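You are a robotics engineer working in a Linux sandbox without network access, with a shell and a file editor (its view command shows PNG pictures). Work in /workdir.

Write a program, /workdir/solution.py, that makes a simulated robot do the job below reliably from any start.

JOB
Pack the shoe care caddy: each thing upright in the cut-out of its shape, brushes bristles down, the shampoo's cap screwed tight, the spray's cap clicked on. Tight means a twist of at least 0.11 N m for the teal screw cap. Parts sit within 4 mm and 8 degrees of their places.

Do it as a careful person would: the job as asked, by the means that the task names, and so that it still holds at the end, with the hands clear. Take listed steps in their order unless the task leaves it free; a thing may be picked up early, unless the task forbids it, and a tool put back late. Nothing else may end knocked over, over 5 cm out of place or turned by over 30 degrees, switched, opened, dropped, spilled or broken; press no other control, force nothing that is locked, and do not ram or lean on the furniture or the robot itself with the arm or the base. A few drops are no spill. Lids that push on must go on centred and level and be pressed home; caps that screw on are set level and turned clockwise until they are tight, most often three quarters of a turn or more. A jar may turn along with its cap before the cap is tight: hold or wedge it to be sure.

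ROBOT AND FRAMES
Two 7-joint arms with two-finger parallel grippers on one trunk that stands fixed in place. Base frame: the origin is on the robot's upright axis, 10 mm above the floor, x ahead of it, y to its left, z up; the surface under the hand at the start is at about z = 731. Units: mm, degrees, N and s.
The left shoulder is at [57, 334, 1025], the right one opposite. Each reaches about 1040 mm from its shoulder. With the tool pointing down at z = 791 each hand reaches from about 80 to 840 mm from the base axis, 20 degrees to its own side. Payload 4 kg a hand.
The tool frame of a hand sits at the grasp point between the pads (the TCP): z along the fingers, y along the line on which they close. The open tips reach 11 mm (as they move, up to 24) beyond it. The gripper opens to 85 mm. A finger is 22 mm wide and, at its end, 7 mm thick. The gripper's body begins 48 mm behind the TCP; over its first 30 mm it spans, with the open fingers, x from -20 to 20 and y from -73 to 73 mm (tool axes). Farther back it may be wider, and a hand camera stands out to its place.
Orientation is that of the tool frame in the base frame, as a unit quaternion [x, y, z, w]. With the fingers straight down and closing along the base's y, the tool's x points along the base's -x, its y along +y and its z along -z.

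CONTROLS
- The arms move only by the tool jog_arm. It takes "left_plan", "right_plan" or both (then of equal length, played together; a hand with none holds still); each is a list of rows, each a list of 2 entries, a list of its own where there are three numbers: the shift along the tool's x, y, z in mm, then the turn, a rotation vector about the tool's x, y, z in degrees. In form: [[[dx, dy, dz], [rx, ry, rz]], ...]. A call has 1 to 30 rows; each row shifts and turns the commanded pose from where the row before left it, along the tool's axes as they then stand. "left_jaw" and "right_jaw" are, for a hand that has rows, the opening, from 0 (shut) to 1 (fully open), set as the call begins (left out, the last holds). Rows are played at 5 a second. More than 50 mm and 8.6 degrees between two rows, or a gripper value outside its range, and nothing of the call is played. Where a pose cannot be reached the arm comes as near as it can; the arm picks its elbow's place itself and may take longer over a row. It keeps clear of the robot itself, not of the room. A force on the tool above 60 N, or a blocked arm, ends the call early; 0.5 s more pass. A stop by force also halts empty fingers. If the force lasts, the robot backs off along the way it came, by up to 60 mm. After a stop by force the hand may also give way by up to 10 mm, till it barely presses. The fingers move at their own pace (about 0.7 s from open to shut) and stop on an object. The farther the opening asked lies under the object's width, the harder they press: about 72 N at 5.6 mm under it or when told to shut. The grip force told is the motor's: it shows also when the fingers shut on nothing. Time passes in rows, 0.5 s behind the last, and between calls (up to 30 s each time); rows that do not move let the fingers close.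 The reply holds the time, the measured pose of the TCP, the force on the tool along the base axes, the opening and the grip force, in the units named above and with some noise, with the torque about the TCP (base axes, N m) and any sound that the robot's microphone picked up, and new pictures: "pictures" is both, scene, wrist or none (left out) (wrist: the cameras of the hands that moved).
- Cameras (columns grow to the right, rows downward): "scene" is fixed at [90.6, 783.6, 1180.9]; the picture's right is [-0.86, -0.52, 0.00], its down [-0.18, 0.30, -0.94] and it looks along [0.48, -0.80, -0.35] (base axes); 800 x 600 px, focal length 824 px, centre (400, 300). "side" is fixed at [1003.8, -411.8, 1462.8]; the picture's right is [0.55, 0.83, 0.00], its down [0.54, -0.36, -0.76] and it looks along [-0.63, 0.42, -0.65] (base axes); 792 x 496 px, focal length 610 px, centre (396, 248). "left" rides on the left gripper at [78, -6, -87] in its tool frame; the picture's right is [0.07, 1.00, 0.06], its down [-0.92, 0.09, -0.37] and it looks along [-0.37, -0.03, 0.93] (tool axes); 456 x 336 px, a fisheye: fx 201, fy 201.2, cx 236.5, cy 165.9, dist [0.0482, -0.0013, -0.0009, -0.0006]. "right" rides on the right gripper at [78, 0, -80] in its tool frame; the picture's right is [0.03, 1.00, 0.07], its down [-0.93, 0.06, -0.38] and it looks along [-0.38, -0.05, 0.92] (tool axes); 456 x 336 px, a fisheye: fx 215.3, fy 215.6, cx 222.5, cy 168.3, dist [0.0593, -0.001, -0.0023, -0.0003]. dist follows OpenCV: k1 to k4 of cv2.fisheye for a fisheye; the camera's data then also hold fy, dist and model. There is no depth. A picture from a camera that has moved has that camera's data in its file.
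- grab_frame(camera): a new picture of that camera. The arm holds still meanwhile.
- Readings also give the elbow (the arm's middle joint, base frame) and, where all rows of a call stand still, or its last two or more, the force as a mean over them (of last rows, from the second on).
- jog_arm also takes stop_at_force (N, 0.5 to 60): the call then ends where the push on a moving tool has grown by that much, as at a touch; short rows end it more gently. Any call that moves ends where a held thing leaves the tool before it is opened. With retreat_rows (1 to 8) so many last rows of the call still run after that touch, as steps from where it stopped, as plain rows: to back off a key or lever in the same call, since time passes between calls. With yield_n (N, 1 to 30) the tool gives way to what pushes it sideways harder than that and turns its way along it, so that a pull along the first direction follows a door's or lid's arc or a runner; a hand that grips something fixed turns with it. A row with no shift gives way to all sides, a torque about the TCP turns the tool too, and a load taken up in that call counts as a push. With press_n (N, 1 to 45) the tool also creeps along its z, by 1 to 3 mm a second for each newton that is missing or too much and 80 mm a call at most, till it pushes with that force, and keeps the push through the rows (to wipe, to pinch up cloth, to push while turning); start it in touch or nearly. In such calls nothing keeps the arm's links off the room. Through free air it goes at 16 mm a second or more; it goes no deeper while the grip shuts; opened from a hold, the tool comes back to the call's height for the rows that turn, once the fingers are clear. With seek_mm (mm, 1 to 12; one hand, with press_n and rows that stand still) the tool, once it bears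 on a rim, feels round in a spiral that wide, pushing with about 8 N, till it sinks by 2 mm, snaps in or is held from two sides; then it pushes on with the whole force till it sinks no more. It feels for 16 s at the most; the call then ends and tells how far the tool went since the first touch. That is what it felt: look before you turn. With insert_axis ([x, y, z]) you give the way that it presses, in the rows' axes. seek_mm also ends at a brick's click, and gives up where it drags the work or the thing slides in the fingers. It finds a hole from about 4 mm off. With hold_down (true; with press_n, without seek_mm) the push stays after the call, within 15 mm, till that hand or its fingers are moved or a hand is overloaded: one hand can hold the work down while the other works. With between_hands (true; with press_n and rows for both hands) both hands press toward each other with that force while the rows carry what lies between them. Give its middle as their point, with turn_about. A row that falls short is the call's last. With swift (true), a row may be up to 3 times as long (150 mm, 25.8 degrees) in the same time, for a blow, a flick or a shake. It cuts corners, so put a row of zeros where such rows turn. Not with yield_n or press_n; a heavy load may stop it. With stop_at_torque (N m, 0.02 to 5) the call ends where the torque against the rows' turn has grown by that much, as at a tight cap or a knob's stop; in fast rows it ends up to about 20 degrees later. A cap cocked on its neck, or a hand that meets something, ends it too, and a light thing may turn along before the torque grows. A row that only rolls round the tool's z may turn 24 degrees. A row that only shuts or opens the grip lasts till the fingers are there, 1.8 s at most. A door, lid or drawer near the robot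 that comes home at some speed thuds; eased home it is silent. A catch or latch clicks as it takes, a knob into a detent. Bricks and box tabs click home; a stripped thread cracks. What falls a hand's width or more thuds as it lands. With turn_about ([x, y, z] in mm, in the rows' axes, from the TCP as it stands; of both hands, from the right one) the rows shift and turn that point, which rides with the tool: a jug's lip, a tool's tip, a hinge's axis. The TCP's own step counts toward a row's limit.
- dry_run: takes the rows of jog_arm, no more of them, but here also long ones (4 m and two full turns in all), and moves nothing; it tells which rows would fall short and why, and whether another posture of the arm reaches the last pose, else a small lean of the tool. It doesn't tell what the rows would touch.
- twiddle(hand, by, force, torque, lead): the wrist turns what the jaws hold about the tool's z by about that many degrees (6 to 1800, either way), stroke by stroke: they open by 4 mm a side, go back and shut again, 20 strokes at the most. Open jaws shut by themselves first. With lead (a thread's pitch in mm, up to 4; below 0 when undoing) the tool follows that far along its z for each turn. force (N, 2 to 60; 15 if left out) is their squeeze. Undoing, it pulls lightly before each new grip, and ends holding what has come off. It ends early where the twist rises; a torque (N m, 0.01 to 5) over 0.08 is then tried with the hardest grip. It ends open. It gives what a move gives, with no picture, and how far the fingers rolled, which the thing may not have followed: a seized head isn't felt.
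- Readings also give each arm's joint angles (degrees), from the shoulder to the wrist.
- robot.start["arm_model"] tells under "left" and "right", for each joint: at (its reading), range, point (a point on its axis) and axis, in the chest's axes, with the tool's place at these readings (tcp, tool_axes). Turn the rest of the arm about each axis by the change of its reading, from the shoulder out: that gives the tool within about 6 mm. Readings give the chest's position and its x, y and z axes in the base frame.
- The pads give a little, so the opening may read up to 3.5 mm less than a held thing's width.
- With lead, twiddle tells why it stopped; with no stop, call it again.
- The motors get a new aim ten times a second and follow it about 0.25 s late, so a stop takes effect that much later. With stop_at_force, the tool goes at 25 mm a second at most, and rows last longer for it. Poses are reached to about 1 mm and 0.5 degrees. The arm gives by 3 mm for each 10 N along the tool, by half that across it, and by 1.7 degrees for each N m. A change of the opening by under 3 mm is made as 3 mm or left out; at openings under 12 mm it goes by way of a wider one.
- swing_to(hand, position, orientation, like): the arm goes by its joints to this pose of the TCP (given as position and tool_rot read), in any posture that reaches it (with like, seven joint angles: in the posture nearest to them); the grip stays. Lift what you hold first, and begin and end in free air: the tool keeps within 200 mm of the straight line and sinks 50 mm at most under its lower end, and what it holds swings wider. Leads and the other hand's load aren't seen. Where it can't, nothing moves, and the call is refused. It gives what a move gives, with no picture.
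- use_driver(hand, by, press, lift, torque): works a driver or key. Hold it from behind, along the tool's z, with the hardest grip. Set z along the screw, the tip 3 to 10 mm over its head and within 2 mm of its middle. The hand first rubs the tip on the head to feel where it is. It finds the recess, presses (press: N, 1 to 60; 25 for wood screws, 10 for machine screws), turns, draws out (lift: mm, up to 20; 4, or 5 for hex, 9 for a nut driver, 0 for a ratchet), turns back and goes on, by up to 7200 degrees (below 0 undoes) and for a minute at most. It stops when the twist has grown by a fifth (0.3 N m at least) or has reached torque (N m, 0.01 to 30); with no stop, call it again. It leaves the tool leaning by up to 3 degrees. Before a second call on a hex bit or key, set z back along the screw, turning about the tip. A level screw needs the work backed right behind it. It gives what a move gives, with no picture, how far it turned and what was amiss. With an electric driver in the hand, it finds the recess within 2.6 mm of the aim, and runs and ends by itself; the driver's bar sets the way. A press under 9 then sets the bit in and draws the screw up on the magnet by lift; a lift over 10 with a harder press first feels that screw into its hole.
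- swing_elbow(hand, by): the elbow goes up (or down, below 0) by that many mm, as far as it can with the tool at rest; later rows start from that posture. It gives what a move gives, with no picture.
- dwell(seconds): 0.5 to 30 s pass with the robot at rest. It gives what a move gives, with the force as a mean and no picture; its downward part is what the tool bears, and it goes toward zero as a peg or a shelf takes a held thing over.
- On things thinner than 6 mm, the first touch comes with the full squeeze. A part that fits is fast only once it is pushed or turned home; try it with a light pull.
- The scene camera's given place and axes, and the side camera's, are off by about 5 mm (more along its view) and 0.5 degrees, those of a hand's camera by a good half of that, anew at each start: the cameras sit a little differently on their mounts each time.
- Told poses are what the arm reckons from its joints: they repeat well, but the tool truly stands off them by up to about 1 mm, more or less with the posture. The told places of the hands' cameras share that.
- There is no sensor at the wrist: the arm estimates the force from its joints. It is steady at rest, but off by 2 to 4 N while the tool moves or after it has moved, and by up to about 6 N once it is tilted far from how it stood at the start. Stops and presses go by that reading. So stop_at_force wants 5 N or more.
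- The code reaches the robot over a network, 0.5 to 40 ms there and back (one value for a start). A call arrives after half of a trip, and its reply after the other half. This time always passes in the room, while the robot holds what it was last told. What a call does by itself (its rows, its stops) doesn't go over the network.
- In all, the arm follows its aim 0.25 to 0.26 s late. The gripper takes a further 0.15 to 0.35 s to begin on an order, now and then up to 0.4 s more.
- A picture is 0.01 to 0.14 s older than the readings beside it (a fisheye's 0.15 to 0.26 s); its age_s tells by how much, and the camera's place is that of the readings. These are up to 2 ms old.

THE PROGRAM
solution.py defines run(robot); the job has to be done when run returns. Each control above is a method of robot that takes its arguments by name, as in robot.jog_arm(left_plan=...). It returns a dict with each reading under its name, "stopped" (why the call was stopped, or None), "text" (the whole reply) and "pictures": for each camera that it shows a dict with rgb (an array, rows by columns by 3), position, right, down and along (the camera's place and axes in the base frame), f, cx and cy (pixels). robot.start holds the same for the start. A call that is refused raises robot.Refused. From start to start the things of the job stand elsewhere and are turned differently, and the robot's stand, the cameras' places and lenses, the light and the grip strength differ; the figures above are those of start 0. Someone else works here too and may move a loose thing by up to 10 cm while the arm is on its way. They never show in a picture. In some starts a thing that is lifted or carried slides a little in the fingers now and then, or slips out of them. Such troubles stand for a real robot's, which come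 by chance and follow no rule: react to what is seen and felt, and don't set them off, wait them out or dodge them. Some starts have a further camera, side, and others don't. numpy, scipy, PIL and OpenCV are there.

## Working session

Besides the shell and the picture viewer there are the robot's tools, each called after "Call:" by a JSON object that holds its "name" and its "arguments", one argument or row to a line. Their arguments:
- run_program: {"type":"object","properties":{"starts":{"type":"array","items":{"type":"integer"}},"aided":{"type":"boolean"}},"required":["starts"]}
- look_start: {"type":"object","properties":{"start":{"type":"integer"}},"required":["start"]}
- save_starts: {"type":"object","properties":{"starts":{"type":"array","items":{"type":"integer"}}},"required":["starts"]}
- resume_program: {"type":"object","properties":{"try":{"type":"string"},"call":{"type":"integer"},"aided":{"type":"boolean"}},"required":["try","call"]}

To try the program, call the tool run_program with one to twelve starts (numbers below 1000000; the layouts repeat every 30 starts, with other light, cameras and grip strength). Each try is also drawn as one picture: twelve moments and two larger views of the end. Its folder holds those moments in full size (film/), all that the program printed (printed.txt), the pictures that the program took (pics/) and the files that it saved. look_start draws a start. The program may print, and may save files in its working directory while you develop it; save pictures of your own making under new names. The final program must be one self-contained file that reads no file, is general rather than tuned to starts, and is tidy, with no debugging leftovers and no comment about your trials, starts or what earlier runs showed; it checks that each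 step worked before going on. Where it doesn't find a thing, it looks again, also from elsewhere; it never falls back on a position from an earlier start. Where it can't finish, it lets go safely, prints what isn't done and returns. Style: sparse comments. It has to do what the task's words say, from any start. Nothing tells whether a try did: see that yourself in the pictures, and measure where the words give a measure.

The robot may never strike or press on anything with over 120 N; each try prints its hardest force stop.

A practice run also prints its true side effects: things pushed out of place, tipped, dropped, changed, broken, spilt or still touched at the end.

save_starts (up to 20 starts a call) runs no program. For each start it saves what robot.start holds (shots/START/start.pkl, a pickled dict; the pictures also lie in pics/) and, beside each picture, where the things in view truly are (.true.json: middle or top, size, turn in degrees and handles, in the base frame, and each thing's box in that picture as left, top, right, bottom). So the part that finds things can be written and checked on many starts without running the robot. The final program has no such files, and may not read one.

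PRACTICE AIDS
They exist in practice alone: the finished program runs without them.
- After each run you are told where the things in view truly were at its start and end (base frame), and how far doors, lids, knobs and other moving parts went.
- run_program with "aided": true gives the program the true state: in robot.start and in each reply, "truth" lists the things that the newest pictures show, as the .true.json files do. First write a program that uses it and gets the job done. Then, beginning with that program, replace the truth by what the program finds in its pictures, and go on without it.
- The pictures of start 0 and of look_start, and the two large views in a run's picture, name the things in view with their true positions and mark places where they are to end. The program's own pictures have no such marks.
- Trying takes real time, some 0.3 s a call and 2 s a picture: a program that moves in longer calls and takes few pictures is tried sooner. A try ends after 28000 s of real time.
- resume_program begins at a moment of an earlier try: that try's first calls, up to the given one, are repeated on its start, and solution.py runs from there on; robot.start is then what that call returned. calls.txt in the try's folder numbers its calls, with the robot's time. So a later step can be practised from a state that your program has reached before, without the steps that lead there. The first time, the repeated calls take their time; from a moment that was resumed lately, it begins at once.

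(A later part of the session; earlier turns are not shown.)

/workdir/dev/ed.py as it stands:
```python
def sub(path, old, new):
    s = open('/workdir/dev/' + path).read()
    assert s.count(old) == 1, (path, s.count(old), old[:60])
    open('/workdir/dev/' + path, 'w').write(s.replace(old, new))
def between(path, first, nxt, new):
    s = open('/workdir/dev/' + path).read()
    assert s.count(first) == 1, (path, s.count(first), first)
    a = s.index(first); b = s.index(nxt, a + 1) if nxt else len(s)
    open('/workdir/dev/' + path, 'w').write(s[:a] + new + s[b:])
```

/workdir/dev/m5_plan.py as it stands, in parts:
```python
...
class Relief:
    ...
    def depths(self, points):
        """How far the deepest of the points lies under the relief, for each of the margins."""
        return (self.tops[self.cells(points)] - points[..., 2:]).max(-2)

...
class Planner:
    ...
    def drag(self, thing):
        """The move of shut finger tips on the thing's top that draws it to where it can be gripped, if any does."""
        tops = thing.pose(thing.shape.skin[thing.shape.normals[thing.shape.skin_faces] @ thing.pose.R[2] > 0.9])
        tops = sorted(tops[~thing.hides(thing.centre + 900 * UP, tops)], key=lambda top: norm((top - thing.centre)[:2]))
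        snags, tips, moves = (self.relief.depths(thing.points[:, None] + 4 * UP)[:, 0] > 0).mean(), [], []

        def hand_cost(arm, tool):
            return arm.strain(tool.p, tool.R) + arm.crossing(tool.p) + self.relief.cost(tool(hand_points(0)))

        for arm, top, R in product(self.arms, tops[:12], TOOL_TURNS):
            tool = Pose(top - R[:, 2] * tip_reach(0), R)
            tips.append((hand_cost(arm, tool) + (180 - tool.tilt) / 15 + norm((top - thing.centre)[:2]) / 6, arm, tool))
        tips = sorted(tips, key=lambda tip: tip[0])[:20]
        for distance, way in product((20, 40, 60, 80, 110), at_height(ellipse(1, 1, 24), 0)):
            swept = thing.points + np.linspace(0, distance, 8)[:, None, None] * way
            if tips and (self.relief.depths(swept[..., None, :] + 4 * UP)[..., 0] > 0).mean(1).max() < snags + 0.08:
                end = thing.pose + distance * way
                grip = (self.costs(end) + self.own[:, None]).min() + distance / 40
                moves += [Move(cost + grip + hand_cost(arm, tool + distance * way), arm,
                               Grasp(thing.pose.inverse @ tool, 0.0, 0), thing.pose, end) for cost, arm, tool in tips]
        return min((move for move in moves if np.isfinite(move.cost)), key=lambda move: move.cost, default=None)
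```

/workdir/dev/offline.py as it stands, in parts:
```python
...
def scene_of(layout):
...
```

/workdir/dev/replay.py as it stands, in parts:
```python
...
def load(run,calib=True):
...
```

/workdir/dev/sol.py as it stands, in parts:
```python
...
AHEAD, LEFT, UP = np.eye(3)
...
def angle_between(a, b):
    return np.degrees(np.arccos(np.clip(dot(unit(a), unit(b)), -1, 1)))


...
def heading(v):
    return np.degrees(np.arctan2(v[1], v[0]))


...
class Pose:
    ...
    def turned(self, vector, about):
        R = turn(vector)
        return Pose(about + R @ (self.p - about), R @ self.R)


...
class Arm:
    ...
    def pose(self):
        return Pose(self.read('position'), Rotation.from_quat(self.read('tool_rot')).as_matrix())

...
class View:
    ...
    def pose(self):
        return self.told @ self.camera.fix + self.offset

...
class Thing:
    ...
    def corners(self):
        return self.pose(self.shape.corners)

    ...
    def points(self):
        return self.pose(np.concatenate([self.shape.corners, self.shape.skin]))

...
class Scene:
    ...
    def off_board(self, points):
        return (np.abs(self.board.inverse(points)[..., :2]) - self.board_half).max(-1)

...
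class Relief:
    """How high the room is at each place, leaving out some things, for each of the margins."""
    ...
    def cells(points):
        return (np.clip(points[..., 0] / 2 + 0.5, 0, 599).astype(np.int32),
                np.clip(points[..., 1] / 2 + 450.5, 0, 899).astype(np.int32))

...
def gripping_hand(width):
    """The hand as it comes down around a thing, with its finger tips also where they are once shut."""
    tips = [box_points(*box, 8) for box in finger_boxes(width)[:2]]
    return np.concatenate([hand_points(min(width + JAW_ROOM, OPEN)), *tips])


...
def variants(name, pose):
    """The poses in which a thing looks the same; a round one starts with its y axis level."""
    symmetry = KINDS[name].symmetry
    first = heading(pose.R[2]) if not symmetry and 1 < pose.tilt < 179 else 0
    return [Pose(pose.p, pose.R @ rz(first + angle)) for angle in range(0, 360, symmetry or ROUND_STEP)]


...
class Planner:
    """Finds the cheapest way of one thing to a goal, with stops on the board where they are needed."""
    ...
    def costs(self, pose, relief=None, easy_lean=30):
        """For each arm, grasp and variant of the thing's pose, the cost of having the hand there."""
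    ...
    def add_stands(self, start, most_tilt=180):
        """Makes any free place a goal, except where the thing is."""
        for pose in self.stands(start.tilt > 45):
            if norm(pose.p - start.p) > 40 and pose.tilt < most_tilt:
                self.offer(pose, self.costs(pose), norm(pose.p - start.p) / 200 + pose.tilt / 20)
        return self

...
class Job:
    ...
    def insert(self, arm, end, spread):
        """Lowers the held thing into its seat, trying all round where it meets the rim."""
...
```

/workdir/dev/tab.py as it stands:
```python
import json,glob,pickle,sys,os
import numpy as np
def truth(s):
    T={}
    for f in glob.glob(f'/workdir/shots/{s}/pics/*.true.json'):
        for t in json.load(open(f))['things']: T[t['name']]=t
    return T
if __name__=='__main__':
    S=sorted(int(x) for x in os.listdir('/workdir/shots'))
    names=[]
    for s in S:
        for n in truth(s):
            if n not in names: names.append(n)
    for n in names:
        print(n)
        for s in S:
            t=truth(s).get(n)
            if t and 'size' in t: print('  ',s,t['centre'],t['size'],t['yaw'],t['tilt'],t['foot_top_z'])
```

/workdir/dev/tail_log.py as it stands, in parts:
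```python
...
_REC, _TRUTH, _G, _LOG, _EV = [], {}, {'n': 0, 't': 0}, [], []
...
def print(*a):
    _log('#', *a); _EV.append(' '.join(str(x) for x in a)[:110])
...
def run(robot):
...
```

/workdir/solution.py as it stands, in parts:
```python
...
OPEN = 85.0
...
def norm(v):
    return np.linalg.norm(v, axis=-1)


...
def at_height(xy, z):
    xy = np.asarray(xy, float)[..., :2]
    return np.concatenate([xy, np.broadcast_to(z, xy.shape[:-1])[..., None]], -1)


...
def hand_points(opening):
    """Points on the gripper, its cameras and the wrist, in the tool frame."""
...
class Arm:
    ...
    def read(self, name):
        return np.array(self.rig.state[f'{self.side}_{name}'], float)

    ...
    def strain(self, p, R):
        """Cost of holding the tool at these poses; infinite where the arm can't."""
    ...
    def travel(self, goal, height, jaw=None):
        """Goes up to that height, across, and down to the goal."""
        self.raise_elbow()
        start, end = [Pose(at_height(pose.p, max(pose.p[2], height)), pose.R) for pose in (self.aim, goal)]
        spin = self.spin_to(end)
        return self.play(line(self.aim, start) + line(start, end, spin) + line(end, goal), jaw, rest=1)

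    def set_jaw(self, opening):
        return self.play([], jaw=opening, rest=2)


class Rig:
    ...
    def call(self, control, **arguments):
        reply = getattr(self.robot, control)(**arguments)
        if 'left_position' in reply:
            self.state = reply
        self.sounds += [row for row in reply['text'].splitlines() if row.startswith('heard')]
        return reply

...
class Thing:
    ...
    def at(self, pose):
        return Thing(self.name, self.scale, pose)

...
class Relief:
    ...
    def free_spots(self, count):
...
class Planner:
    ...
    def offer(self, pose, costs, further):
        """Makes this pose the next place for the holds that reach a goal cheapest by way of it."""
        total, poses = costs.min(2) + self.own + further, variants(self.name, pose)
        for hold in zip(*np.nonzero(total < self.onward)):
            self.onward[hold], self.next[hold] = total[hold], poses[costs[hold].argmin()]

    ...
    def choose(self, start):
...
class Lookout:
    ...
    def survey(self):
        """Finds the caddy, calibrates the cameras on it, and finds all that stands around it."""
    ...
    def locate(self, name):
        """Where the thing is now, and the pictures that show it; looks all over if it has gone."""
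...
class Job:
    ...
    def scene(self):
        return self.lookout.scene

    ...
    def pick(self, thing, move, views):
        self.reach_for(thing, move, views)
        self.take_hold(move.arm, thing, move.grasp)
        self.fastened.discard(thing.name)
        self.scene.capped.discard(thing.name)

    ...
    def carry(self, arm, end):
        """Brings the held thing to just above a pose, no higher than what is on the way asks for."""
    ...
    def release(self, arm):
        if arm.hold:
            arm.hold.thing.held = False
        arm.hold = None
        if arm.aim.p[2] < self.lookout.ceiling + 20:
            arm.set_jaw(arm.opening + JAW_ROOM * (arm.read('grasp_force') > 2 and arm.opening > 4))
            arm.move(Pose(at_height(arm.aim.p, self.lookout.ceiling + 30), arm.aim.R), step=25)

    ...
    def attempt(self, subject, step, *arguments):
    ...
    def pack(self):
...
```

```bash
cd /workdir && cat > /tmp/c.py <<'EOF'
import sys; sys.path.insert(0,'/workdir/dev')
from offline import *
for lay in (20,7):
  sc,rig=scene_of(lay); sc.capped=set(); name='oval brush'
  th=sc.things[name]; P0=th.pose
  th.pose=P0.turned(90*P0.R[:,0],th.centre); th.pose+=UP*(sc.board.p[2]-th.corners[:,2].min())
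  P=Planner(sc,rig.arms,name).add_stands(th.pose,50)
  gives=(P.costs(th.pose)+P.own[:,None]).min(2)
  print(sc.scale,'gives',np.isfinite(gives).sum(1),'takes',np.isfinite(P.onward).sum(1))
  res=[]
  for g in np.nonzero(np.isfinite(gives).any(0))[0]:
    for t in np.nonzero(np.isfinite(P.onward).any(0))[0]:
      for twin in variants(name,Pose(np.zeros(3),np.eye(3))):
        G,T=P.grasps[g],P.grasps[t]; tools=G.pose,twin@T.pose
        a=angle_between(tools[0].R[:,2],tools[1].R[:,2])
        if 70<a<140:
          hands=[tool(gripping_hand(x.width)) for tool,x in zip(tools,(G,T))]
          d=cKDTree(hands[0]).query(hands[1],distance_upper_bound=30)[0].min()
          res.append((round(d,1),round(a),tools[0].p.round(),tools[0].R[:,2].round(2),round(G.cost,1),tools[1].p.round(),tools[1].R[:,2].round(2),round(T.cost,1),round(T.width)))
  res.sort(key=lambda r:-r[0])
  for r in res[:4]+[r for r in res if r[1]<110][:4]: print(*r)
EOF
export OMP_NUM_THREADS=1 OPENBLAS_NUM_THREADS=1; python /tmp/c.py
```

```text
1.07628317957085 gives [10  0] takes [73 73]
8.5 79 [20. 26. 19.] [ 0.26 -0.97 -0.  ] 3.5 [-26.   0.  46.] [ 0.71 -0.   -0.71] 6.2 33
8.5 79 [20. 26. 19.] [ 0.26 -0.97 -0.  ] 3.5 [-26.   0.  46.] [ 0.71  0.   -0.71] 6.2 33
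8.5 79 [20. 26. 19.] [ 0.26 -0.97 -0.  ] 3.5 [-26.   0.  46.] [ 0.71 -0.   -0.71] 6.2 33
8.5 79 [20. 26. 19.] [ 0.26 -0.97 -0.  ] 3.5 [-26.   0.  46.] [ 0.71  0.   -0.71] 6.2 33
8.5 79 [20. 26. 19.] [ 0.26 -0.97 -0.  ] 3.5 [-26.   0.  46.] [ 0.71 -0.   -0.71] 6.2 33
8.5 79 [20. 26. 19.] [ 0.26 -0.97 -0.  ] 3.5 [-26.   0.  46.] [ 0.71  0.   -0.71] 6.2 33
8.5 79 [20. 26. 19.] [ 0.26 -0.97 -0.  ] 3.5 [-26.   0.  46.] [ 0.71 -0.   -0.71] 6.2 33
8.5 79 [20. 26. 19.] [ 0.26 -0.97 -0.  ] 3.5 [-26.   0.  46.] [ 0.71  0.   -0.71] 6.2 33
0.9319148936170213 gives [97  0] takes [79 79]
15.2 111 [ 40. -17.  17.] [-0.71  0.71 -0.  ] 3.0 [-20.   0.  46.] [ 0.5  -0.   -0.87] 5.9 28
15.2 111 [ 40. -17.  17.] [-0.71  0.71 -0.  ] 3.0 [-20.   0.  46.] [ 0.5   0.   -0.87] 5.9 28
15.2 111 [40. 17. 17.] [-0.71 -0.71 -0.  ] 3.0 [-20.   0.  46.] [ 0.5  -0.   -0.87] 5.9 28
15.2 111 [40. 17. 17.] [-0.71 -0.71 -0.  ] 3.0 [-20.   0.  46.] [ 0.5   0.   -0.87] 5.9 28
15.0 104 [ 31. -14.  17.] [-0.5   0.87 -0.  ] 2.0 [-20.   0.  46.] [ 0.5  -0.   -0.87] 5.9 28
15.0 104 [ 31. -14.  17.] [-0.5   0.87 -0.  ] 2.0 [-20.   0.  46.] [ 0.5   0.   -0.87] 5.9 28
15.0 101 [ 40. -17.  17.] [-0.71  0.71 -0.  ] 3.0 [-12.   0.  41.] [ 0.26 -0.   -0.97] 3.0 28
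15.0 101 [ 40. -17.  17.] [-0.71  0.71 -0.  ] 3.0 [-14.   0.  49.] [ 0.26 -0.   -0.97] 5.6 28
```

```bash
cd /workdir && cat > /tmp/d.py <<'EOF'
import sys; sys.path.insert(0,'/workdir/dev')
from offline import *
sc,rig=scene_of(11); sc.capped=set(); name='oval brush'; th=sc.things[name]
T=truth(11)
for k in ('oval soft brush','care kit work board','green brush pot','red brush pot'): print(k,{a:T[k][a] for a in ('centre','size','yaw','tilt')} if k in T else None)
print('scale',sc.scale,'board',sc.board.p,heading(sc.board.R[:,0]),sc.board_half)
print('thing',th.centre,th.pose.R.round(2),'z',th.corners[:,2].min(),th.corners[:,2].max(),'off',sc.off_board(th.corners).min(),sc.off_board(th.corners).max())
r=Relief(sc,[name]); im=r.tops[...,0]; c=r.cells(th.centre)
im=np.clip((im-sc.board.p[2]+20)*2,0,255).astype(np.uint8); im=cv2.cvtColor(im,cv2.COLOR_GRAY2BGR)
im[r.cells(th.points)]=(0,0,255)
im=im[c[0]-70:c[0]+70,c[1]-70:c[1]+70]
cv2.imwrite('/tmp/relief11.png',cv2.resize(im[::-1,::-1],None,fx=4,fy=4,interpolation=cv2.INTER_NEAREST))
EOF
export OMP_NUM_THREADS=1 OPENBLAS_NUM_THREADS=1; python /tmp/d.py; ls runs | grep "start11$\|start41$\|start101$"
```

```text
oval soft brush {'centre': [638.0, 378.0, 713.0], 'size': [78.0, 30.0, 35.0], 'yaw': -13.0, 'tilt': 90}
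care kit work board {'centre': [568.0, -39.0, 703.0], 'size': [757.0, 340.0, 12.0], 'yaw': -84.0, 'tilt': 0}
green brush pot None
red brush pot None
scale 0.9685075641275006 board [569.78 -43.34 710.48] 96.00000000000001 [385.27 169.49]
thing [638.63 373.15 714.02] [[ 1.    0.    0.08]
 [-0.08  0.    1.  ]
 [ 0.   -1.    0.  ]] z 698.9082605254615 729.1257126080653 off -1.7934990104594135 45.401740486097424
010_start101
012_start101
```

View /tmp/relief11.png

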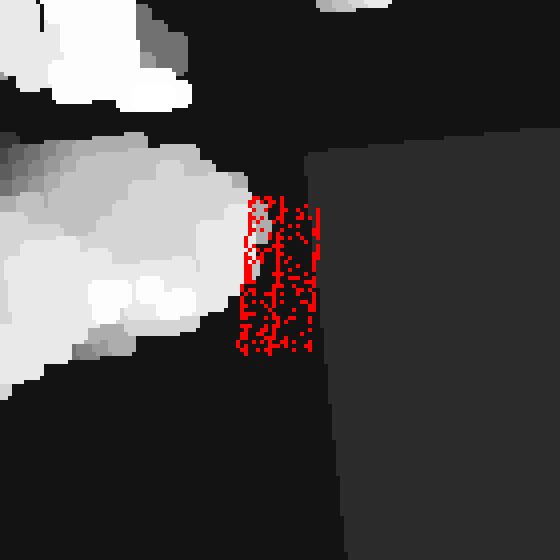

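```bash
cd /workdir/dev && python - <<'EOF'
from ed import *
sub('m5_plan.py','''        snags, tips, moves = (self.relief.depths(thing.points[:, None] + 4 * UP)[:, 0] > 0).mean(), [], []
''','''        tips, moves = [], []
''')
sub('m5_plan.py','''            if tips and (self.relief.depths(swept[..., None, :] + 4 * UP)[..., 0] > 0).mean(1).max() < snags + 0.08:
''','''            snags = self.relief.depths(swept[..., None, :] + 4 * UP)[..., 0] > 0
            if (snags & ~snags[0]).mean(1).max() < 0.03:
''')
EOF
cd .. && python dev/build.py dev/tail_log.py; export OMP_NUM_THREADS=1 OPENBLAS_NUM_THREADS=1; python /tmp/a.py 2>&1 | head -3; cat dev/build.py
```

```text
solution.py 2099 lines
drag 1.7323524951934814 (np.float64(11.589943127543743), array([-110.,    0.,    0.]), array([634.15, 360.22, 749.77]), (array([15., -0.,  0.]), np.float64(90.0)))
27.02287650070147 34.9
  1.1s [('left', array([ 0.,  6., 24.]), array([ 0.  , -0.97,  0.26]), 78, np.float64(5.0), 52), ('right', array([ 0.,  0., 42.]), array([ 0.,  0., -1.]), 30, np.float64(0.0), 0)]
import sys,glob
parts=sorted(glob.glob('/workdir/dev/m[0-9]_*.py'))
src=''.join(open(p).read() for p in parts)
open('/workdir/dev/sol.py','w').write(src)
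if len(sys.argv)>1:
    tail='' if sys.argv[1]=='final' else open(sys.argv[1]).read()
    open('/workdir/solution.py','w').write(src+tail)
    print('solution.py',(src+tail).count('\n'),'lines')
```

```bash
cd /workdir && cat dev/tail_log.py > dev/tail_stress.py && cat >> dev/tail_stress.py <<'EOF'
_LIMIT = 9
def _upset(job, name, axis, angle, drop):
    thing, views = job.lookout.locate(name)
    pl = Planner(job.scene, job.arms, name)
    spots = sorted(pl.relief.free_spots(3), key=lambda s: job.scene.off_board(s))
    pose = Pose(spots[0], thing.pose.R if thing.pose.tilt < 1 else np.eye(3))
    pl.offer(pose, pl.costs(pose), 0)
    move = pl.choose(thing.pose); arm = move.arm
    job.pick(thing, move, views)
    job.carry(arm, move.end)
    relief = Relief(job.scene, [name]); bulk = np.concatenate([hand_points(OPEN), thing.at(arm.hold.pose).points]); best = None
    for sign in (1, -1):
        goal = arm.aim.turned(sign * angle * arm.aim.R[:, axis], thing.centre)
        lift = relief.depths(goal(bulk))[1]
        goal = goal + UP * (lift + drop)
        cost = lift + 100 * np.isinf(arm.strain(goal.p, goal.R))
        if best is None or cost < best[0]: best = cost, goal
    arm.travel(best[1], job.lookout.ceiling + 20)
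    arm.set_jaw(OPEN); thing.pose = arm.pose @ arm.hold.pose
    job.release(arm)
    thing.pose = Pose(at_height(thing.centre, job.scene.board.p[2]), move.end.R)
    _EV.append('upset ' + name)
_PLANS = {
    0: [('sole brush', 0, 58, 2), ('eraser', 0, 55, 2)],
    1: [('oval brush', 0, 58, 2), ('screw cap', 1, 60, 25)],
    2: [('wax tin', 1, 75, 15), ('whitener stick', 1, 40, 2), ('sole brush', 0, 70, 50)],
    3: [('spray cap', 1, 75, 25), ('oval brush', 0, 70, 50), ('lace packet', 1, 50, 5)],
}
_KEYS = {KEYS}
def _main(job):
    key = min(_KEYS, key=lambda k: norm(np.array(k) - np.r_[job.rig.robot.start['left_position'], job.rig.robot.start['right_position']]))
    if _KEYS[key] is None:
        return job.pack()
    job.lookout.survey()
    for step in _PLANS[_KEYS[key]]:
        job.attempt('x', _upset, job, *step)
    job.lookout.survey = lambda: None
    job.pack()
EOF
cat > dev/mk_stress.py <<'EOF'
import sys,pickle,subprocess
plan=eval(sys.argv[1]); keys={}
for s,k in plan.items():
    d=pickle.load(open(f'/workdir/shots/{s}/start.pkl','rb')); keys[tuple(d['left_position'])+tuple(d['right_position'])]=k
assert len(keys)==len(plan)
t=open('/workdir/dev/tail_stress.py').read(); t=open('/workdir/dev/tail_log.py').read()+t[t.index('_LIMIT = 9'):]
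open('/tmp/tail_s.py','w').write(t.replace('{KEYS}',repr(keys)))
subprocess.run(['python','/workdir/dev/build.py','/tmp/tail_s.py'])
EOF
python dev/mk_stress.py "{11:None,25:None,29:None,27:0,28:1,0:2,8:3,20:1,13:0}"; python -c "import ast;ast.parse(open('solution.py').read())"; tail -12 solution.py | cut -c1-200
```

```text
solution.py 2137 lines
    3: [('spray cap', 1, 75, 25), ('oval brush', 0, 70, 50), ('lace packet', 1, 50, 5)],
}
_KEYS = {(428.9, 166.1, 1061.6, 484.8, -246.7, 1049.4): None, (498.9, 214.2, 1027.7, 500.1, -213.2, 1049.8): None, (518.4, 355.6, 977.1, 455.9, -61.2, 1011.3): None, (539.8, 60.7, 1106.2, 461.2, -287.
def _main(job):
    key = min(_KEYS, key=lambda k: norm(np.array(k) - np.r_[job.rig.robot.start['left_position'], job.rig.robot.start['right_position']]))
    if _KEYS[key] is None:
        return job.pack()
    job.lookout.survey()
    for step in _PLANS[_KEYS[key]]:
        job.attempt('x', _upset, job, *step)
    job.lookout.survey = lambda: None
    job.pack()
```

Call:
{"name": "run_program", "arguments": {
  "starts": [11,25,29,27,28,0,8,20],
  "aided": true
}}

```text
start 11: the program ran to its end; ended at 1030 s after 518 calls; force stops 0; side effects: none; picture: runs/021_start11/film.png
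truly, at the start (base frame, mm): shoe care caddy middle [675.0, 21.0, 723.0], turned -71.0 degrees; shoe shampoo bottle middle [480.0, -10.0, 758.0], turned -21.0 degrees; rain guard spray can middle [650.0, -258.0, 765.0], turned -173.0 degrees; whitener stick middle [434.0, 196.0, 747.0], turned -163.0 degrees; red lace packet middle [504.0, -110.0, 736.0], turned 53.0 degrees; long sole brush middle [659.0, -394.0, 727.0], turned 4.0 degrees; oval soft brush middle [638.0, 378.0, 713.0], turned -13.0 degrees; yellow suede eraser middle [396.0, 36.0, 726.0], turned 113.0 degrees; leather wax tin middle [393.0, 102.0, 724.0], turned -66.0 degrees; teal screw cap middle [458.0, 84.0, 718.0], turned 8.0 degrees; white spray cap middle [446.0, -161.0, 724.0], turned 132.0 degrees; care kit work board middle [568.0, -39.0, 703.0], turned -84.0 degrees
truly, at the end (base frame, mm): shoe care caddy middle [673.0, 22.0, 723.0], turned -71.0 degrees; shoe shampoo bottle middle [693.0, 123.0, 769.0], turned -74.0 degrees; rain guard spray can middle [716.0, 55.0, 777.0], turned -109.0 degrees; whitener stick middle [734.0, 0.0, 759.0], turned 109.0 degrees; red lace packet middle [751.0, -54.0, 748.0], turned 109.0 degrees; long sole brush middle [605.0, 61.0, 738.0], turned -71.0 degrees; oval soft brush middle [649.0, 95.0, 738.0], turned 109.0 degrees; yellow suede eraser middle [673.0, 9.0, 737.0], turned -71.0 degrees; leather wax tin middle [667.0, -73.0, 736.0], turned -107.0 degrees; teal screw cap middle [693.0, 123.0, 815.0], turned -7.0 degrees; white spray cap middle [716.0, 55.0, 824.0], turned -104.0 degrees; dish soap flip lid middle [748.0, 479.0, 971.0], turned to 88.0 degrees (shut 0.0, open 150.0); red brush pot middle [630.0, 533.0, 740.0], turned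 96.0 degrees; green brush pot middle [659.0, 441.0, 740.0], turned 96.0 degrees; dish soap bottle middle [771.0, 481.0, 824.0], turned -176.0 degrees
truly, parts that move: dish soap flip lid turns from 0 (shut) to 150 (open) degrees: 88 at the start, 88 to 88 on the way, 88 at the end; white left trainer tongue turns from 0 (shut) to 150 (open) degrees: 45.9 at the start, 45.9 to 45.9 on the way, 45.9 at the end
calls 518 t 1030 real 1015 cpu 41 |  brush gap 3 |  stick gap 14 | twist 0.57 | press home | heard: snap | The caddy is packed and both caps are on.

start 25: the program ran to its end; ended at 974 s after 494 calls; force stops 0; side effects: none; picture: runs/021_start25/film.png
truly, at the start (base frame, mm): shoe care caddy middle [616.0, -112.0, 709.0], turned 69.0 degrees; shoe shampoo bottle middle [534.0, 236.0, 744.0], turned -155.0 degrees; rain guard spray can middle [550.0, -455.0, 751.0], turned -95.0 degrees; whitener stick middle [679.0, 178.0, 733.0], turned -127.0 degrees; red lace packet middle [361.0, -420.0, 722.0], turned -132.0 degrees; long sole brush middle [375.0, -236.0, 713.0], turned -51.0 degrees; oval soft brush middle [472.0, 146.0, 713.0], turned -133.0 degrees; yellow suede eraser middle [362.0, -339.0, 712.0], turned 127.0 degrees; leather wax tin middle [601.0, 177.0, 710.0], turned -156.0 degrees; teal screw cap middle [593.0, 79.0, 704.0], turned 77.0 degrees; white spray cap middle [452.0, -465.0, 710.0], turned -75.0 degrees; dish soap flip lid middle [793.0, 354.0, 956.0], turned to 88.0 degrees (shut 0.0, open 150.0); green brush pot middle [651.0, 329.0, 723.0], turned 110.0 degrees; care kit work board middle [509.0, -107.0, 690.0], turned -95.0 degrees; dish soap bottle middle [813.0, 362.0, 810.0], turned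 -158.0 degrees; white left trainer tongue middle [849.0, -189.0, 819.0], turned to 45.9 degrees (shut 0.0, open 150.0)
truly, at the end (base frame, mm): shoe care caddy middle [616.0, -112.0, 709.0], turned 69.0 degrees; shoe shampoo bottle middle [538.0, -177.0, 755.0], turned -114.0 degrees; rain guard spray can middle [564.0, -110.0, 762.0], turned -146.0 degrees; whitener stick middle [585.0, -57.0, 745.0], turned -111.0 degrees; red lace packet middle [604.0, -4.0, 734.0], turned -21.0 degrees; long sole brush middle [645.0, -185.0, 724.0], turned 69.0 degrees; oval soft brush middle [589.0, -182.0, 724.0], turned -111.0 degrees; yellow suede eraser middle [625.0, -102.0, 723.0], turned 69.0 degrees; leather wax tin middle [682.0, -42.0, 722.0], turned 63.0 degrees; teal screw cap middle [538.0, -177.0, 801.0], turned 68.0 degrees; white spray cap middle [564.0, -110.0, 809.0], turned -81.0 degrees; red brush pot middle [682.0, 436.0, 723.0], turned 85.0 degrees; green brush pot middle [651.0, 329.0, 723.0], turned 110.0 degrees; dish soap flip lid middle [793.0, 354.0, 956.0], turned to 88.0 degrees (shut 0.0, open 150.0); dish soap bottle middle [813.0, 362.0, 810.0], turned -158.0 degrees
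truly, parts that move: dish soap flip lid turns from 0 (shut) to 150 (open) degrees: 88 at the start, 88 to 88 on the way, 88 at the end; white left trainer tongue turns from 0 (shut) to 150 (open) degrees: 45.9 at the start, 45.9 to 45.9 on the way, 45.9 at the end
calls 494 t 974 real 963 cpu 32 | stopped in row 4 (right hand): the held thing left the tool; | 126 SETBACK the sole brush slipped out of the fingers | stopped in row 5 (right hand): the held thing left the tool; | 153 SETBACK the sole brush slipped out of the fingers | 258 SETBACK the lace packet is no longer where it was | twist 0.01*2 | twist 0.21 | press home | heard: snap | The caddy is packed and both caps are on.

start 29: the program ran to its end; ended at 928 s after 464 calls; force stops 0; side effects: none; picture: runs/021_start29/film.png
truly, at the start (base frame, mm): shoe care caddy middle [704.0, 35.0, 711.0], turned 89.0 degrees; shoe shampoo bottle middle [796.0, 242.0, 745.0], turned 84.0 degrees; rain guard spray can middle [649.0, -308.0, 752.0], turned 18.0 degrees; whitener stick middle [728.0, 229.0, 735.0], turned -64.0 degrees; red lace packet middle [675.0, -408.0, 702.0], turned 6.0 degrees; long sole brush middle [511.0, -283.0, 714.0], turned -119.0 degrees; oval soft brush middle [602.0, 233.0, 714.0], turned -56.0 degrees; yellow suede eraser middle [491.0, 234.0, 714.0], turned -22.0 degrees; leather wax tin middle [496.0, 116.0, 712.0], turned 96.0 degrees; teal screw cap middle [698.0, 369.0, 706.0], turned 43.0 degrees; white spray cap middle [516.0, -133.0, 712.0], turned -9.0 degrees; green brush pot middle [733.0, 452.0, 727.0], turned 125.0 degrees; care kit work board middle [637.0, 12.0, 691.0], turned -91.0 degrees; dish soap flip lid middle [895.0, 438.0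, 949.0], turned to 88.0 degrees (shut 0.0, open 150.0); dish soap bottle middle [911.0, 451.0, 808.0], turned -142.0 degrees; red brush pot middle [818.0, 562.0, 727.0], turned 66.0 degrees
truly, at the end (base frame, mm): shoe care caddy middle [703.0, 35.0, 711.0], turned 89.0 degrees; shoe shampoo bottle middle [652.0, -52.0, 757.0], turned 86.0 degrees; rain guard spray can middle [653.0, 18.0, 764.0], turned 15.0 degrees; whitener stick middle [654.0, 77.0, 746.0], turned -90.0 degrees; red lace packet middle [654.0, 133.0, 736.0], turned -91.0 degrees; long sole brush middle [755.0, -23.0, 726.0], turned 89.0 degrees; oval soft brush middle [702.0, -39.0, 726.0], turned -91.0 degrees; yellow suede eraser middle [707.0, 49.0, 725.0], turned 89.0 degrees; leather wax tin middle [741.0, 123.0, 723.0], turned 95.0 degrees; teal screw cap middle [652.0, -52.0, 802.0], turned -22.0 degrees; white spray cap middle [653.0, 18.0, 811.0], turned -10.0 degrees; green brush pot middle [733.0, 452.0, 727.0], turned 125.0 degrees
truly, parts that move: dish soap flip lid turns from 0 (shut) to 150 (open) degrees: 88 at the start, 88 to 88 on the way, 88 at the end; white left trainer tongue turns from 0 (shut) to 150 (open) degrees: 45.9 at the start, 45.9 to 45.9 on the way, 45.9 at the end
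calls 464 t 928 real 919 cpu 30 | twist 0.36 | press home | heard: snap | The caddy is packed and both caps are on.

start 27: the program ran to its end; ended at 1085 s after 533 calls; force stops 0; side effects: none; picture: runs/021_start27/film.png
truly, at the start (base frame, mm): shoe care caddy middle [553.0, -106.0, 789.0], turned -82.0 degrees; shoe shampoo bottle middle [454.0, 155.0, 827.0], turned 38.0 degrees; rain guard spray can middle [496.0, -419.0, 835.0], turned 9.0 degrees; whitener stick middle [550.0, 268.0, 815.0], turned 52.0 degrees; red lace packet middle [453.0, -358.0, 804.0], turned 29.0 degrees; long sole brush middle [378.0, -281.0, 793.0], turned -75.0 degrees; oval soft brush middle [419.0, 288.0, 793.0], turned 33.0 degrees; yellow suede eraser middle [397.0, -470.0, 792.0], turned -97.0 degrees; leather wax tin middle [362.0, 212.0, 790.0], turned -138.0 degrees; teal screw cap middle [408.0, -119.0, 784.0], turned 122.0 degrees; white spray cap middle [641.0, -398.0, 790.0], turned -102.0 degrees; care kit work board middle [493.0, -88.0, 768.0], turned -92.0 degrees; dish soap flip lid middle [788.0, 414.0, 1035.0], turned to 88.0 degrees (shut 0.0, open 150.0); white left trainer tongue middle [866.0, -162.0, 912.0], turned to 45.9 degrees (shut 0.0, open 150.0)
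truly, at the end (base frame, mm): shoe care caddy middle [551.0, -105.0, 789.0], turned -83.0 degrees; shoe shampoo bottle middle [594.0, -2.0, 840.0], turned 94.0 degrees; rain guard spray can middle [604.0, -80.0, 848.0], turned 31.0 degrees; whitener stick middle [611.0, -142.0, 828.0], turned -23.0 degrees; red lace packet middle [618.0, -204.0, 816.0], turned 7.0 degrees; long sole brush middle [488.0, -50.0, 806.0], turned 97.0 degrees; oval soft brush middle [542.0, -23.0, 806.0], turned -83.0 degrees; yellow suede eraser middle [549.0, -121.0, 805.0], turned -83.0 degrees; leather wax tin middle [524.0, -207.0, 803.0], turned -116.0 degrees; teal screw cap middle [594.0, -2.0, 889.0], turned 112.0 degrees; white spray cap middle [604.0, -80.0, 899.0], turned -45.0 degrees; green brush pot middle [657.0, 403.0, 804.0], turned 97.0 degrees; dish soap bottle middle [813.0, 412.0, 887.0], turned 174.0 degrees
truly, parts that move: dish soap flip lid turns from 0 (shut) to 150 (open) degrees: 88 at the start, 88 to 88 on the way, 88 at the end; white left trainer tongue turns from 0 (shut) to 150 (open) degrees: 45.9 at the start, 45.9 to 45.9 on the way, 45.9 at the end
calls 533 t 1085 real 1124 cpu 61 | right hand out of reach, approached as far as the arm can: r | heard: thud | upset sole brush | right hand out of reach, approached as far as the arm can: r | heard: thud | stopped in row 17 (right hand): the held thing left the tool | upset eraser | slid  brush 4 | pass_over sole brush | 206 SETBACK the sole brush is no longer where it was | slid  brush 5 | twist 0.00 | twist -0.01 | twist 0.09 | twist 0.64 | press home | heard: snap | The caddy is packed and both caps are on.

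start 28: the program ran to its end; ended at 950 s after 440 calls; force stops 0; side effects: kit wax is still touched; kit shampoo cap was dropped, not set down; picture: runs/021_start28/film.png
truly, at the start (base frame, mm): shoe care caddy middle [528.0, -15.0, 777.0], turned -88.0 degrees; shoe shampoo bottle middle [584.0, 232.0, 814.0], turned -73.0 degrees; rain guard spray can middle [509.0, -238.0, 822.0], turned 17.0 degrees; whitener stick middle [464.0, 234.0, 802.0], turned 100.0 degrees; red lace packet middle [308.0, -37.0, 791.0], turned -58.0 degrees; long sole brush middle [387.0, -212.0, 781.0], turned 110.0 degrees; oval soft brush middle [321.0, 243.0, 781.0], turned 126.0 degrees; yellow suede eraser middle [334.0, -356.0, 780.0], turned 158.0 degrees; leather wax tin middle [322.0, 75.0, 778.0], turned -149.0 degrees; teal screw cap middle [370.0, -27.0, 771.0], turned 72.0 degrees; white spray cap middle [554.0, -311.0, 778.0], turned -69.0 degrees; care kit work board middle [475.0, -10.0, 756.0], turned -87.0 degrees
truly, at the end (base frame, mm): shoe care caddy middle [528.0, -15.0, 777.0], turned -88.0 degrees; shoe shampoo bottle middle [584.0, 232.0, 814.0], turned -73.0 degrees; rain guard spray can middle [509.0, -238.0, 822.0], turned 17.0 degrees; whitener stick middle [464.0, 234.0, 802.0], turned 100.0 degrees; red lace packet middle [308.0, -37.0, 791.0], turned -58.0 degrees; long sole brush middle [470.0, 44.0, 793.0], turned 92.0 degrees; oval soft brush middle [525.0, 65.0, 793.0], turned 92.0 degrees; yellow suede eraser middle [497.0, -110.0, 793.0], turned -91.0 degrees; leather wax tin middle [496.0, -111.0, 835.0], turned -146.0 degrees; teal screw cap middle [464.0, -342.0, 771.0], turned -157.0 degrees;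 white spray cap middle [554.0, -311.0, 778.0], turned -69.0 degrees; care kit work board middle [475.0, -10.0, 756.0], turned -87.0 degrees; red brush pot middle [549.0, 566.0, 791.0], turned 122.0 degrees; green brush pot middle [644.0, 500.0, 791.0], turned 116.0 degrees; dish soap bottle middle [750.0, 539.0, 883.0], turned -169.0 degrees; white left trainer middle [874.0, -58.0, 836.0], turned -173.0 degrees
truly, parts that move: dish soap flip lid turns from 0 (shut) to 150 (open) degrees: 88 at the start, 88 to 88 on the way, 88 at the end; white left trainer tongue turns from 0 (shut) to 150 (open) degrees: 45.8 at the start, 45.8 to 45.8 on the way, 45.8 at the end
calls 440 t 950 real 866 cpu 81 | upset oval brush | right hand out of reach, approached as far as the arm can: r | heard: thud | upset screw cap | right hand out of reach, approached as far as the arm can: r | stopped in row 19 (right hand): the held thing left the tool | 107 SETBACK the eraser slipped out of the fingers | 133 SETBACK there is no way to take the eraser to its place | 151 SETBACK there is no way to take the eraser to its place | 170 SETBACK there is no way to take the eraser to its place | 188 SETBACK there is no way to take the eraser to its place | 207 SETBACK there is no way to take the eraser to its place | 226 SETBACK there is no way to take the eraser to its place | stopped in row 6 (right hand): the held thing left the tool; | 277 SETBACK the sole brush slipped out of the fingers | 342 SETBACK the eraser cannot be moved | ax tin gap 39 | ax tin gap 381 | ax tin gap 37 | ax tin gap 38*2 | ax tin ga

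start 0: the program ran to its end; ended at 1138 s after 570 calls; force stops 0; side effects: none; picture: runs/021_start0/film.png
truly, at the start (base frame, mm): shoe care caddy middle [548.0, 15.0, 758.0], turned -77.0 degrees; shoe shampoo bottle middle [604.0, 334.0, 795.0], turned 164.0 degrees; rain guard spray can middle [606.0, -195.0, 802.0], turned -10.0 degrees; whitener stick middle [448.0, 346.0, 783.0], turned -28.0 degrees; red lace packet middle [356.0, -144.0, 772.0], turned -170.0 degrees; long sole brush middle [389.0, -318.0, 762.0], turned -51.0 degrees; oval soft brush middle [656.0, 186.0, 762.0], turned 126.0 degrees; yellow suede eraser middle [501.0, 212.0, 761.0], turned -91.0 degrees; leather wax tin middle [393.0, 176.0, 759.0], turned -158.0 degrees; teal screw cap middle [416.0, -35.0, 752.0], turned -123.0 degrees; white spray cap middle [523.0, -177.0, 759.0], turned 163.0 degrees; care kit work board middle [507.0, -3.0, 737.0], turned -91.0 degrees; dish soap flip lid middle [790.0, 465.0, 1021.0], turned to 88.0 degrees (shut 0.0, open 150.0)
truly, at the end (base frame, mm): shoe care caddy middle [548.0, 14.0, 758.0], turned -77.0 degrees; shoe shampoo bottle middle [578.0, 119.0, 807.0], turned 101.0 degrees; rain guard spray can middle [596.0, 44.0, 815.0], turned -57.0 degrees; whitener stick middle [610.0, -15.0, 796.0], turned 164.0 degrees; red lace packet middle [623.0, -74.0, 784.0], turned -167.0 degrees; long sole brush middle [480.0, 61.0, 774.0], turned 103.0 degrees; oval soft brush middle [529.0, 93.0, 774.0], turned 103.0 degrees; yellow suede eraser middle [547.0, 0.0, 773.0], turned -77.0 degrees; leather wax tin middle [531.0, -88.0, 771.0], turned 69.0 degrees; teal screw cap middle [578.0, 119.0, 856.0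], turned -132.0 degrees; white spray cap middle [596.0, 44.0, 865.0], turned 161.0 degrees; red brush pot middle [611.0, 577.0, 774.0], turned 119.0 degrees; green brush pot middle [699.0, 492.0, 774.0], turned 96.0 degrees; dish soap bottle middle [805.0, 483.0, 865.0], turned -129.0 degrees
truly, parts that move: dish soap flip lid turns from 0 (shut) to 150 (open) degrees: 88 at the start, 88 to 88 on the way, 88 at the end; white left trainer tongue turns from 0 (shut) to 150 (open) degrees: 45.9 at the start, 45.9 to 45.9 on the way, 45.9 at the end
calls 570 t 1138 real 1106 cpu 39 | right hand out of reach, approached as far as the arm can: r | upset wax tin | upset whitener stick | upset sole brush | right hand out of reach, approached as far as the arm can: r | pass_over sole brush | twist 0.27 | heard: snap | The caddy is packed and both caps are on.

start 8: the program ran to its end; ended at 1220 s after 631 calls; force stops 0; side effects: none; picture: runs/021_start8/film.png
truly, at the start (base frame, mm): shoe care caddy middle [698.0, -73.0, 696.0], turned -97.0 degrees; shoe shampoo bottle middle [699.0, 192.0, 729.0], turned 106.0 degrees; rain guard spray can middle [549.0, -407.0, 736.0], turned -150.0 degrees; whitener stick middle [788.0, 128.0, 719.0], turned -53.0 degrees; red lace packet middle [761.0, -273.0, 709.0], turned -45.0 degrees; long sole brush middle [541.0, -260.0, 699.0], turned 35.0 degrees; oval soft brush middle [582.0, 139.0, 699.0], turned 139.0 degrees; yellow suede eraser middle [499.0, 110.0, 698.0], turned -152.0 degrees; leather wax tin middle [506.0, 11.0, 697.0], turned 147.0 degrees; teal screw cap middle [589.0, 221.0, 691.0], turned -1.0 degrees; white spray cap middle [654.0, -403.0, 697.0], turned -89.0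 degrees; red brush pot middle [758.0, 479.0, 714.0], turned 90.0 degrees; green brush pot middle [801.0, 373.0, 714.0], turned 50.0 degrees; dish soap flip lid middle [888.0, 379.0, 920.0], turned to 88.0 degrees (shut 0.0, open 150.0); care kit work board middle [645.0, -57.0, 677.0], turned -90.0 degrees; dish soap bottle middle [901.0, 394.0, 787.0], turned -129.0 degrees
truly, at the end (base frame, mm): shoe care caddy middle [694.0, -71.0, 696.0], turned -99.0 degrees; shoe shampoo bottle middle [756.0, 5.0, 740.0], turned 78.0 degrees; rain guard spray can middle [745.0, -63.0, 747.0], turned 66.0 degrees; whitener stick middle [736.0, -118.0, 730.0], turned -99.0 degrees; red lace packet middle [727.0, -171.0, 720.0], turned -99.0 degrees; long sole brush middle [654.0, -8.0, 710.0], turned -99.0 degrees; oval soft brush middle [706.0, 0.0, 710.0], turned -100.0 degrees; yellow suede eraser middle [689.0, -84.0, 710.0], turned -100.0 degrees; leather wax tin middle [646.0, -150.0, 708.0], turned 138.0 degrees; teal screw cap middle [756.0, 5.0, 784.0], turned 32.0 degrees; white spray cap middle [745.0, -63.0, 792.0], turned 121.0 degrees; red brush pot middle [758.0, 479.0, 714.0], turned 90.0 degrees
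truly, parts that move: dish soap flip lid turns from 0 (shut) to 150 (open) degrees: 88 at the start, 88 to 88 on the way, 88 at the end; white left trainer tongue turns from 0 (shut) to 150 (open) degrees: 45.9 at the start, 45.9 to 45.9 on the way, 45.9 at the end
calls 631 t 1220 real 1185 cpu 40 | upset spray cap | 82 SETBACK the oval brush is no longer where it was | upset lace packet | eraser gap 10 | twist 0.10 | twist 0.45 | slid ay cap 6 | slid ay cap 0 | slid ay cap 5 | slid ay cap 1 | press home | heard: snap | The caddy is packed and both caps are on.

start 20: the program ran to its end; ended at 901 s after 464 calls; force stops 0; side effects: none; picture: runs/021_start20/film.png
truly, at the start (base frame, mm): shoe care caddy middle [607.0, -27.0, 810.0], turned -100.0 degrees; shoe shampoo bottle middle [617.0, 185.0, 849.0], turned 22.0 degrees; rain guard spray can middle [487.0, -351.0, 857.0], turned 67.0 degrees; whitener stick middle [605.0, 328.0, 837.0], turned 20.0 degrees; red lace packet middle [531.0, -296.0, 826.0], turned 136.0 degrees; long sole brush middle [740.0, -374.0, 815.0], turned -158.0 degrees; oval soft brush middle [724.0, 354.0, 815.0], turned 161.0 degrees; yellow suede eraser middle [420.0, -445.0, 814.0], turned -118.0 degrees; leather wax tin middle [448.0, 51.0, 812.0], turned 101.0 degrees; teal screw cap middle [538.0, 207.0, 805.0], turned -93.0 degrees; white spray cap middle [506.0, -452.0, 811.0], turned -60.0 degrees; care kit work board middle [566.0, -49.0, 789.0], turned -87.0 degrees
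truly, at the end (base frame, mm): shoe care caddy middle [610.0, -28.0, 810.0], turned -100.0 degrees; shoe shampoo bottle middle [683.0, 60.0, 862.0], turned 77.0 degrees; rain guard spray can middle [669.0, -19.0, 870.0], turned 73.0 degrees; whitener stick middle [657.0, -82.0, 850.0], turned 20.0 degrees; red lace packet middle [646.0, -145.0, 838.0], turned 170.0 degrees; long sole brush middle [565.0, 45.0, 828.0], turned -100.0 degrees; oval soft brush middle [625.0, 55.0, 828.0], turned 80.0 degrees; yellow suede eraser middle [603.0, -43.0, 827.0], turned -100.0 degrees; leather wax tin middle [552.0, -119.0, 825.0], turned 91.0 degrees; teal screw cap middle [683.0, 60.0, 913.0], turned 4.0 degrees; white spray cap middle [669.0, -19.0, 923.0], turned -145.0 degrees; red brush pot middle [651.0, 580.0, 832.0], turned 75.0 degrees; green brush pot middle [665.0, 463.0, 832.0], turned 104.0 degrees; dish soap flip lid middle [803.0, 471.0, 1073.0], turned to 88.0 degrees (shut 0.0, open 150.0); dish soap bottle middle [827.0, 478.0, 916.0], turned -163.0 degrees
truly, parts that move: dish soap flip lid turns from 0 (shut) to 150 (open) degrees: 88 at the start, 88 to 88 on the way, 88 at the end; white left trainer tongue turns from 0 (shut) to 150 (open) degrees: 45.8 at the start, 45.8 to 45.8 on the way, 45.8 at the end
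calls 464 t 901 real 906 cpu 38 | 53 SETBACK the oval brush is no longer where it was | upset screw cap | packet gap 14 | packet gap 15 | twist 0.23 | press home | heard: snap | The caddy is packed and both caps are on.
```

```bash
cd /workdir && awk '$1>=66 && $1<=69' runs/020_start26/log.txt | grep -v look | cut -c1-420; echo; awk '$1>=96 && $1<=108' runs/021_start28/log.txt | grep -v "look\|track" | cut -c1-520; echo; grep -h "left the tool" runs/01[67]_*/log.txt runs/02*/log.txt | cut -c1-175
```

```text
  66  161.9 .   jog_a r 1 {'stop_at_force': 7} [347.8 103.5 800.5] yaw 164.2 [  1. -18.] F [ 1.1 -1.3 -0.6] T [ 0.17  0.14 -0.04] w 38.4 0.0 | q [  52.   43.  -21.  100.   49.   41. -121.]
  67  163.9 .   jog_a r 2 {'right_jaw': 0.23} [348.9 104.3 801.8] yaw 164.1 [  1. -18.] F [ 0.6 -0.7  1.8] T [-0.01 -0.02 -0.18] w 24.9 36.6 | q [  52.   43.  -21.  100.   49.   42. -121.]
  69  168.5 !   jog_a r 23 {} [593.2 -11.5 922.3] yaw -85.4 [ 0. -1.] F [ 1.3  0.9 -0.2] T [-0.08 -0.01 -0.04] w 19.3 0.1 stopped in row 20 (right hand): the held thing left the tool; the commanded pose is now the measured one | q [ 11.  58. -56.  55.  45.  85.  41.]
  69  168.5 ! SETBACK the eraser slipped out of the fingers

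  96  215.9 .   jog_a r 4 {'right_jaw': 1.0} [ 352.7 -330.5  940.8] yaw 90.2 [11. 11.] F [ 1.7  0.9 -0.8] T [-0.25  0.19  0.16] w 84.8 0.1 | q [ -7.  14.   4. 113. -10.  65. -74.]
  97  215.9 < examine eraser at [ 333.2 -356.6  779.4] tilt 0 sc 0.89 | err [-0.8 -0.6 -0.6] tilt 0 yaw 0.2 belief 0.89 
  97  215.9 > reach_for right cost 2.7 w 23.9 grasp [-5.  0. 46.] lean 15/15 end [524. -31. 774.]
  98  219.4 .   jog_a r 14 {'right_jaw': 0.45} [ 338.3 -358.6  869.6] yaw 158.3 [ 6. 14.] F [ 0.7 -0.4 -0.1] T [ 0.09 -0.03  0.04] w 37.7 0.0 | q [-14.  23.  -5. 119.  -2.  54. -12.]
 100  220.3 .   jog_a r 2 {} [ 337.8 -358.5  829.8] yaw 157.8 [ 6. 14.] F [ 0.   0.3 -1.1] T [ 0.02  0.07 -0.07] w 37.7 0.0 | q [-14.  28.  -6. 121.  -1.  46. -13.]
 102  222.1 .   jog_a r 6 {'stop_at_force': 7} [ 338.2 -358.6  808.1] yaw 157.8 [ 6. 14.] F [ 0.4 -0.6 -1.1] T [0.15 0.02 0.08] w 37.7 0.1 | q [-14.  31.  -6. 122.  -1.  42. -13.]
 104  222.8 .   jog_a r 1 {'stop_at_force': 7} [ 338.3 -358.6  808.2] yaw 157.8 [ 5. 14.] F [-0.8 -0.6 -1. ] T [ 0.16 -0.09  0.04] w 37.7 0.0 | q [-14.  31.  -6. 122.  -1.  41. -13.]
 105  224.2 .   jog_a r 2 {'right_jaw': 0.22} [ 338.4 -358.6  808.4] yaw 157.8 [ 5. 14.] F [-1.2 -0.2 -1.3] T [ 0.13 -0.14  0.04] w 23.9 27.5 | q [-14.  31.  -6. 122.  -1.  41. -13.]
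 107  228.6 !   jog_a r 22 {} [502.5 -61.4 872.1] yaw -100.1 [-13.   1.] F [-0.2 -0.6 -0.1] T [ 0.04 -0.16  0.01] w 18.3 0.0 stopped in row 19 (right hand): the held thing left the tool; the commanded pose is now the measured one | q [ 23.  46. -26.  77.  28.  72.  25.]
 107  228.6 ! SETBACK the eraser slipped out of the fingers
 108  229.5 .   jog_a r 2 {'right_jaw': 0.22} [502.5 -61.6 872.1] yaw -100.3 [-13.   1.] F [-0.2 -0.5 -0.2] T [ 0.03 -0.16  0.01] w 18.3 0.0 | q [ 23.  46. -26.  77.  28.  72.  25.]

 266  522.3 !   jog_a l 9 {} [597.7  57.  762. ] yaw 121.2 [ 0. -0.] F [0.  0.8 1.9] T [-0.59  0.22 -0.13] w 14.4 0.0 stopped in row 7 (left hand): the held thing left the too
 190  393.8 !   jog_a r 20 {} [ 542.5 -351.4  774.1] yaw 90.2 [15.  0.] F [-1.4  2.1  2. ] T [-0.24 -0.25  0.01] w 17.6 0.0 stopped in row 20 (right hand): the held thing left
 108  243.7 !   jog_a l 2 {'left_jaw': 0.3} [348.6 307.4 815.6] yaw -165.6 [-1. -0.] F [ 0.2 -1.9  1.1] T [ 0.19  0.02 -0.12] w 24.8 0.5 stopped in row 2 (left hand): the held
 125  271.5 !   jog_a l 2 {'left_jaw': 0.3} [348.  307.7 814.8] yaw -166.2 [-0. -0.] F [-0.9 -0.6  0.4] T [ 0.2  -0.2  -0.14] w 25.2 0.1 stopped in row 2 (left hand): the held
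 142  300.3 !   jog_a l 2 {'left_jaw': 0.3} [348.3 306.8 815. ] yaw -166.2 [-1. -0.] F [-0.5  1.7  1.2] T [-0.29 -0.2  -0.11] w 24.8 0.0 stopped in row 2 (left hand): the held
 233  475.4 !   jog_a r 21 {} [ 758.  -396.9  884.9] yaw -171.6 [ -0. -11.] F [ 0.7 -1.1 -1.7] T [ 0.26 -0.09 -0.1 ] w 32.0 0.0 stopped in row 7 (right hand): the held thing l
 126  251.8 !   jog_a r 12 {} [ 426.  -299.2  815.8] yaw 103.8 [14.  3.] F [ 1.7 -0.3 -1.5] T [ 0.03  0.29 -0.08] w 21.9 0.0 stopped in row 4 (right hand): the held thing left
 363  725.9 !   jog_a r 16 {} [ 618.  -435.4  955. ] yaw 178.5 [-0.  0.] F [ 1.1 -0.5  0.3] T [ 0.07  0.17 -0.06] w 32.0 0.0 stopped in row 4 (right hand): the held thing left
 379  750.6 !   jog_a r 16 {} [ 617.7 -429.8  955.9] yaw 177.5 [-0. -0.] F [ 0.8  1.1 -1.7] T [-0.13  0.15 -0.23] w 34.0 0.1 stopped in row 4 (right hand): the held thing left
  69  168.5 !   jog_a r 23 {} [593.2 -11.5 922.3] yaw -85.4 [ 0. -1.] F [ 1.3  0.9 -0.2] T [-0.08 -0.01 -0.04] w 19.3 0.1 stopped in row 20 (right hand): the held thing left t
 126  261.9 !   jog_a r 14 {} [ 419.7 -231.8  810.8] yaw 119.9 [12.  7.] F [-2.6 -0.2 -0.6] T [-0.13 -0.38  0.1 ] w 20.4 0.0 stopped in row 4 (right hand): the held thing left
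 153  316.5 !   jog_a r 23 {} [ 409.6 -234.2  813. ] yaw 142.1 [9. 9.] F [-0.6  1.1 -0.2] T [-0.48 -0.23  0.02] w 20.0 0.0 stopped in row 5 (right hand): the held thing left t
  86  204.4 !   jog_a r 17 {} [612.4 152.4 830.7] yaw -105.8 [42. 19.] F [ 0.5 -3.7  1.3] T [ 0.51  0.02 -0.17] w 19.3 0.1 heard: thud stopped in row 17 (right hand): the held
 107  228.6 !   jog_a r 22 {} [502.5 -61.4 872.1] yaw -100.1 [-13.   1.] F [-0.2 -0.6 -0.1] T [ 0.04 -0.16  0.01] w 18.3 0.0 stopped in row 19 (right hand): the held thing lef
 277  670.6 !   jog_a r 11 {} [425.4 -92.7 873.8] yaw 101.6 [-0. -0.] F [ 1.4 -0.8 -0.5] T [ 0.14  0.08 -0.08] w 22.0 0.0 stopped in row 6 (right hand): the held thing left th
```

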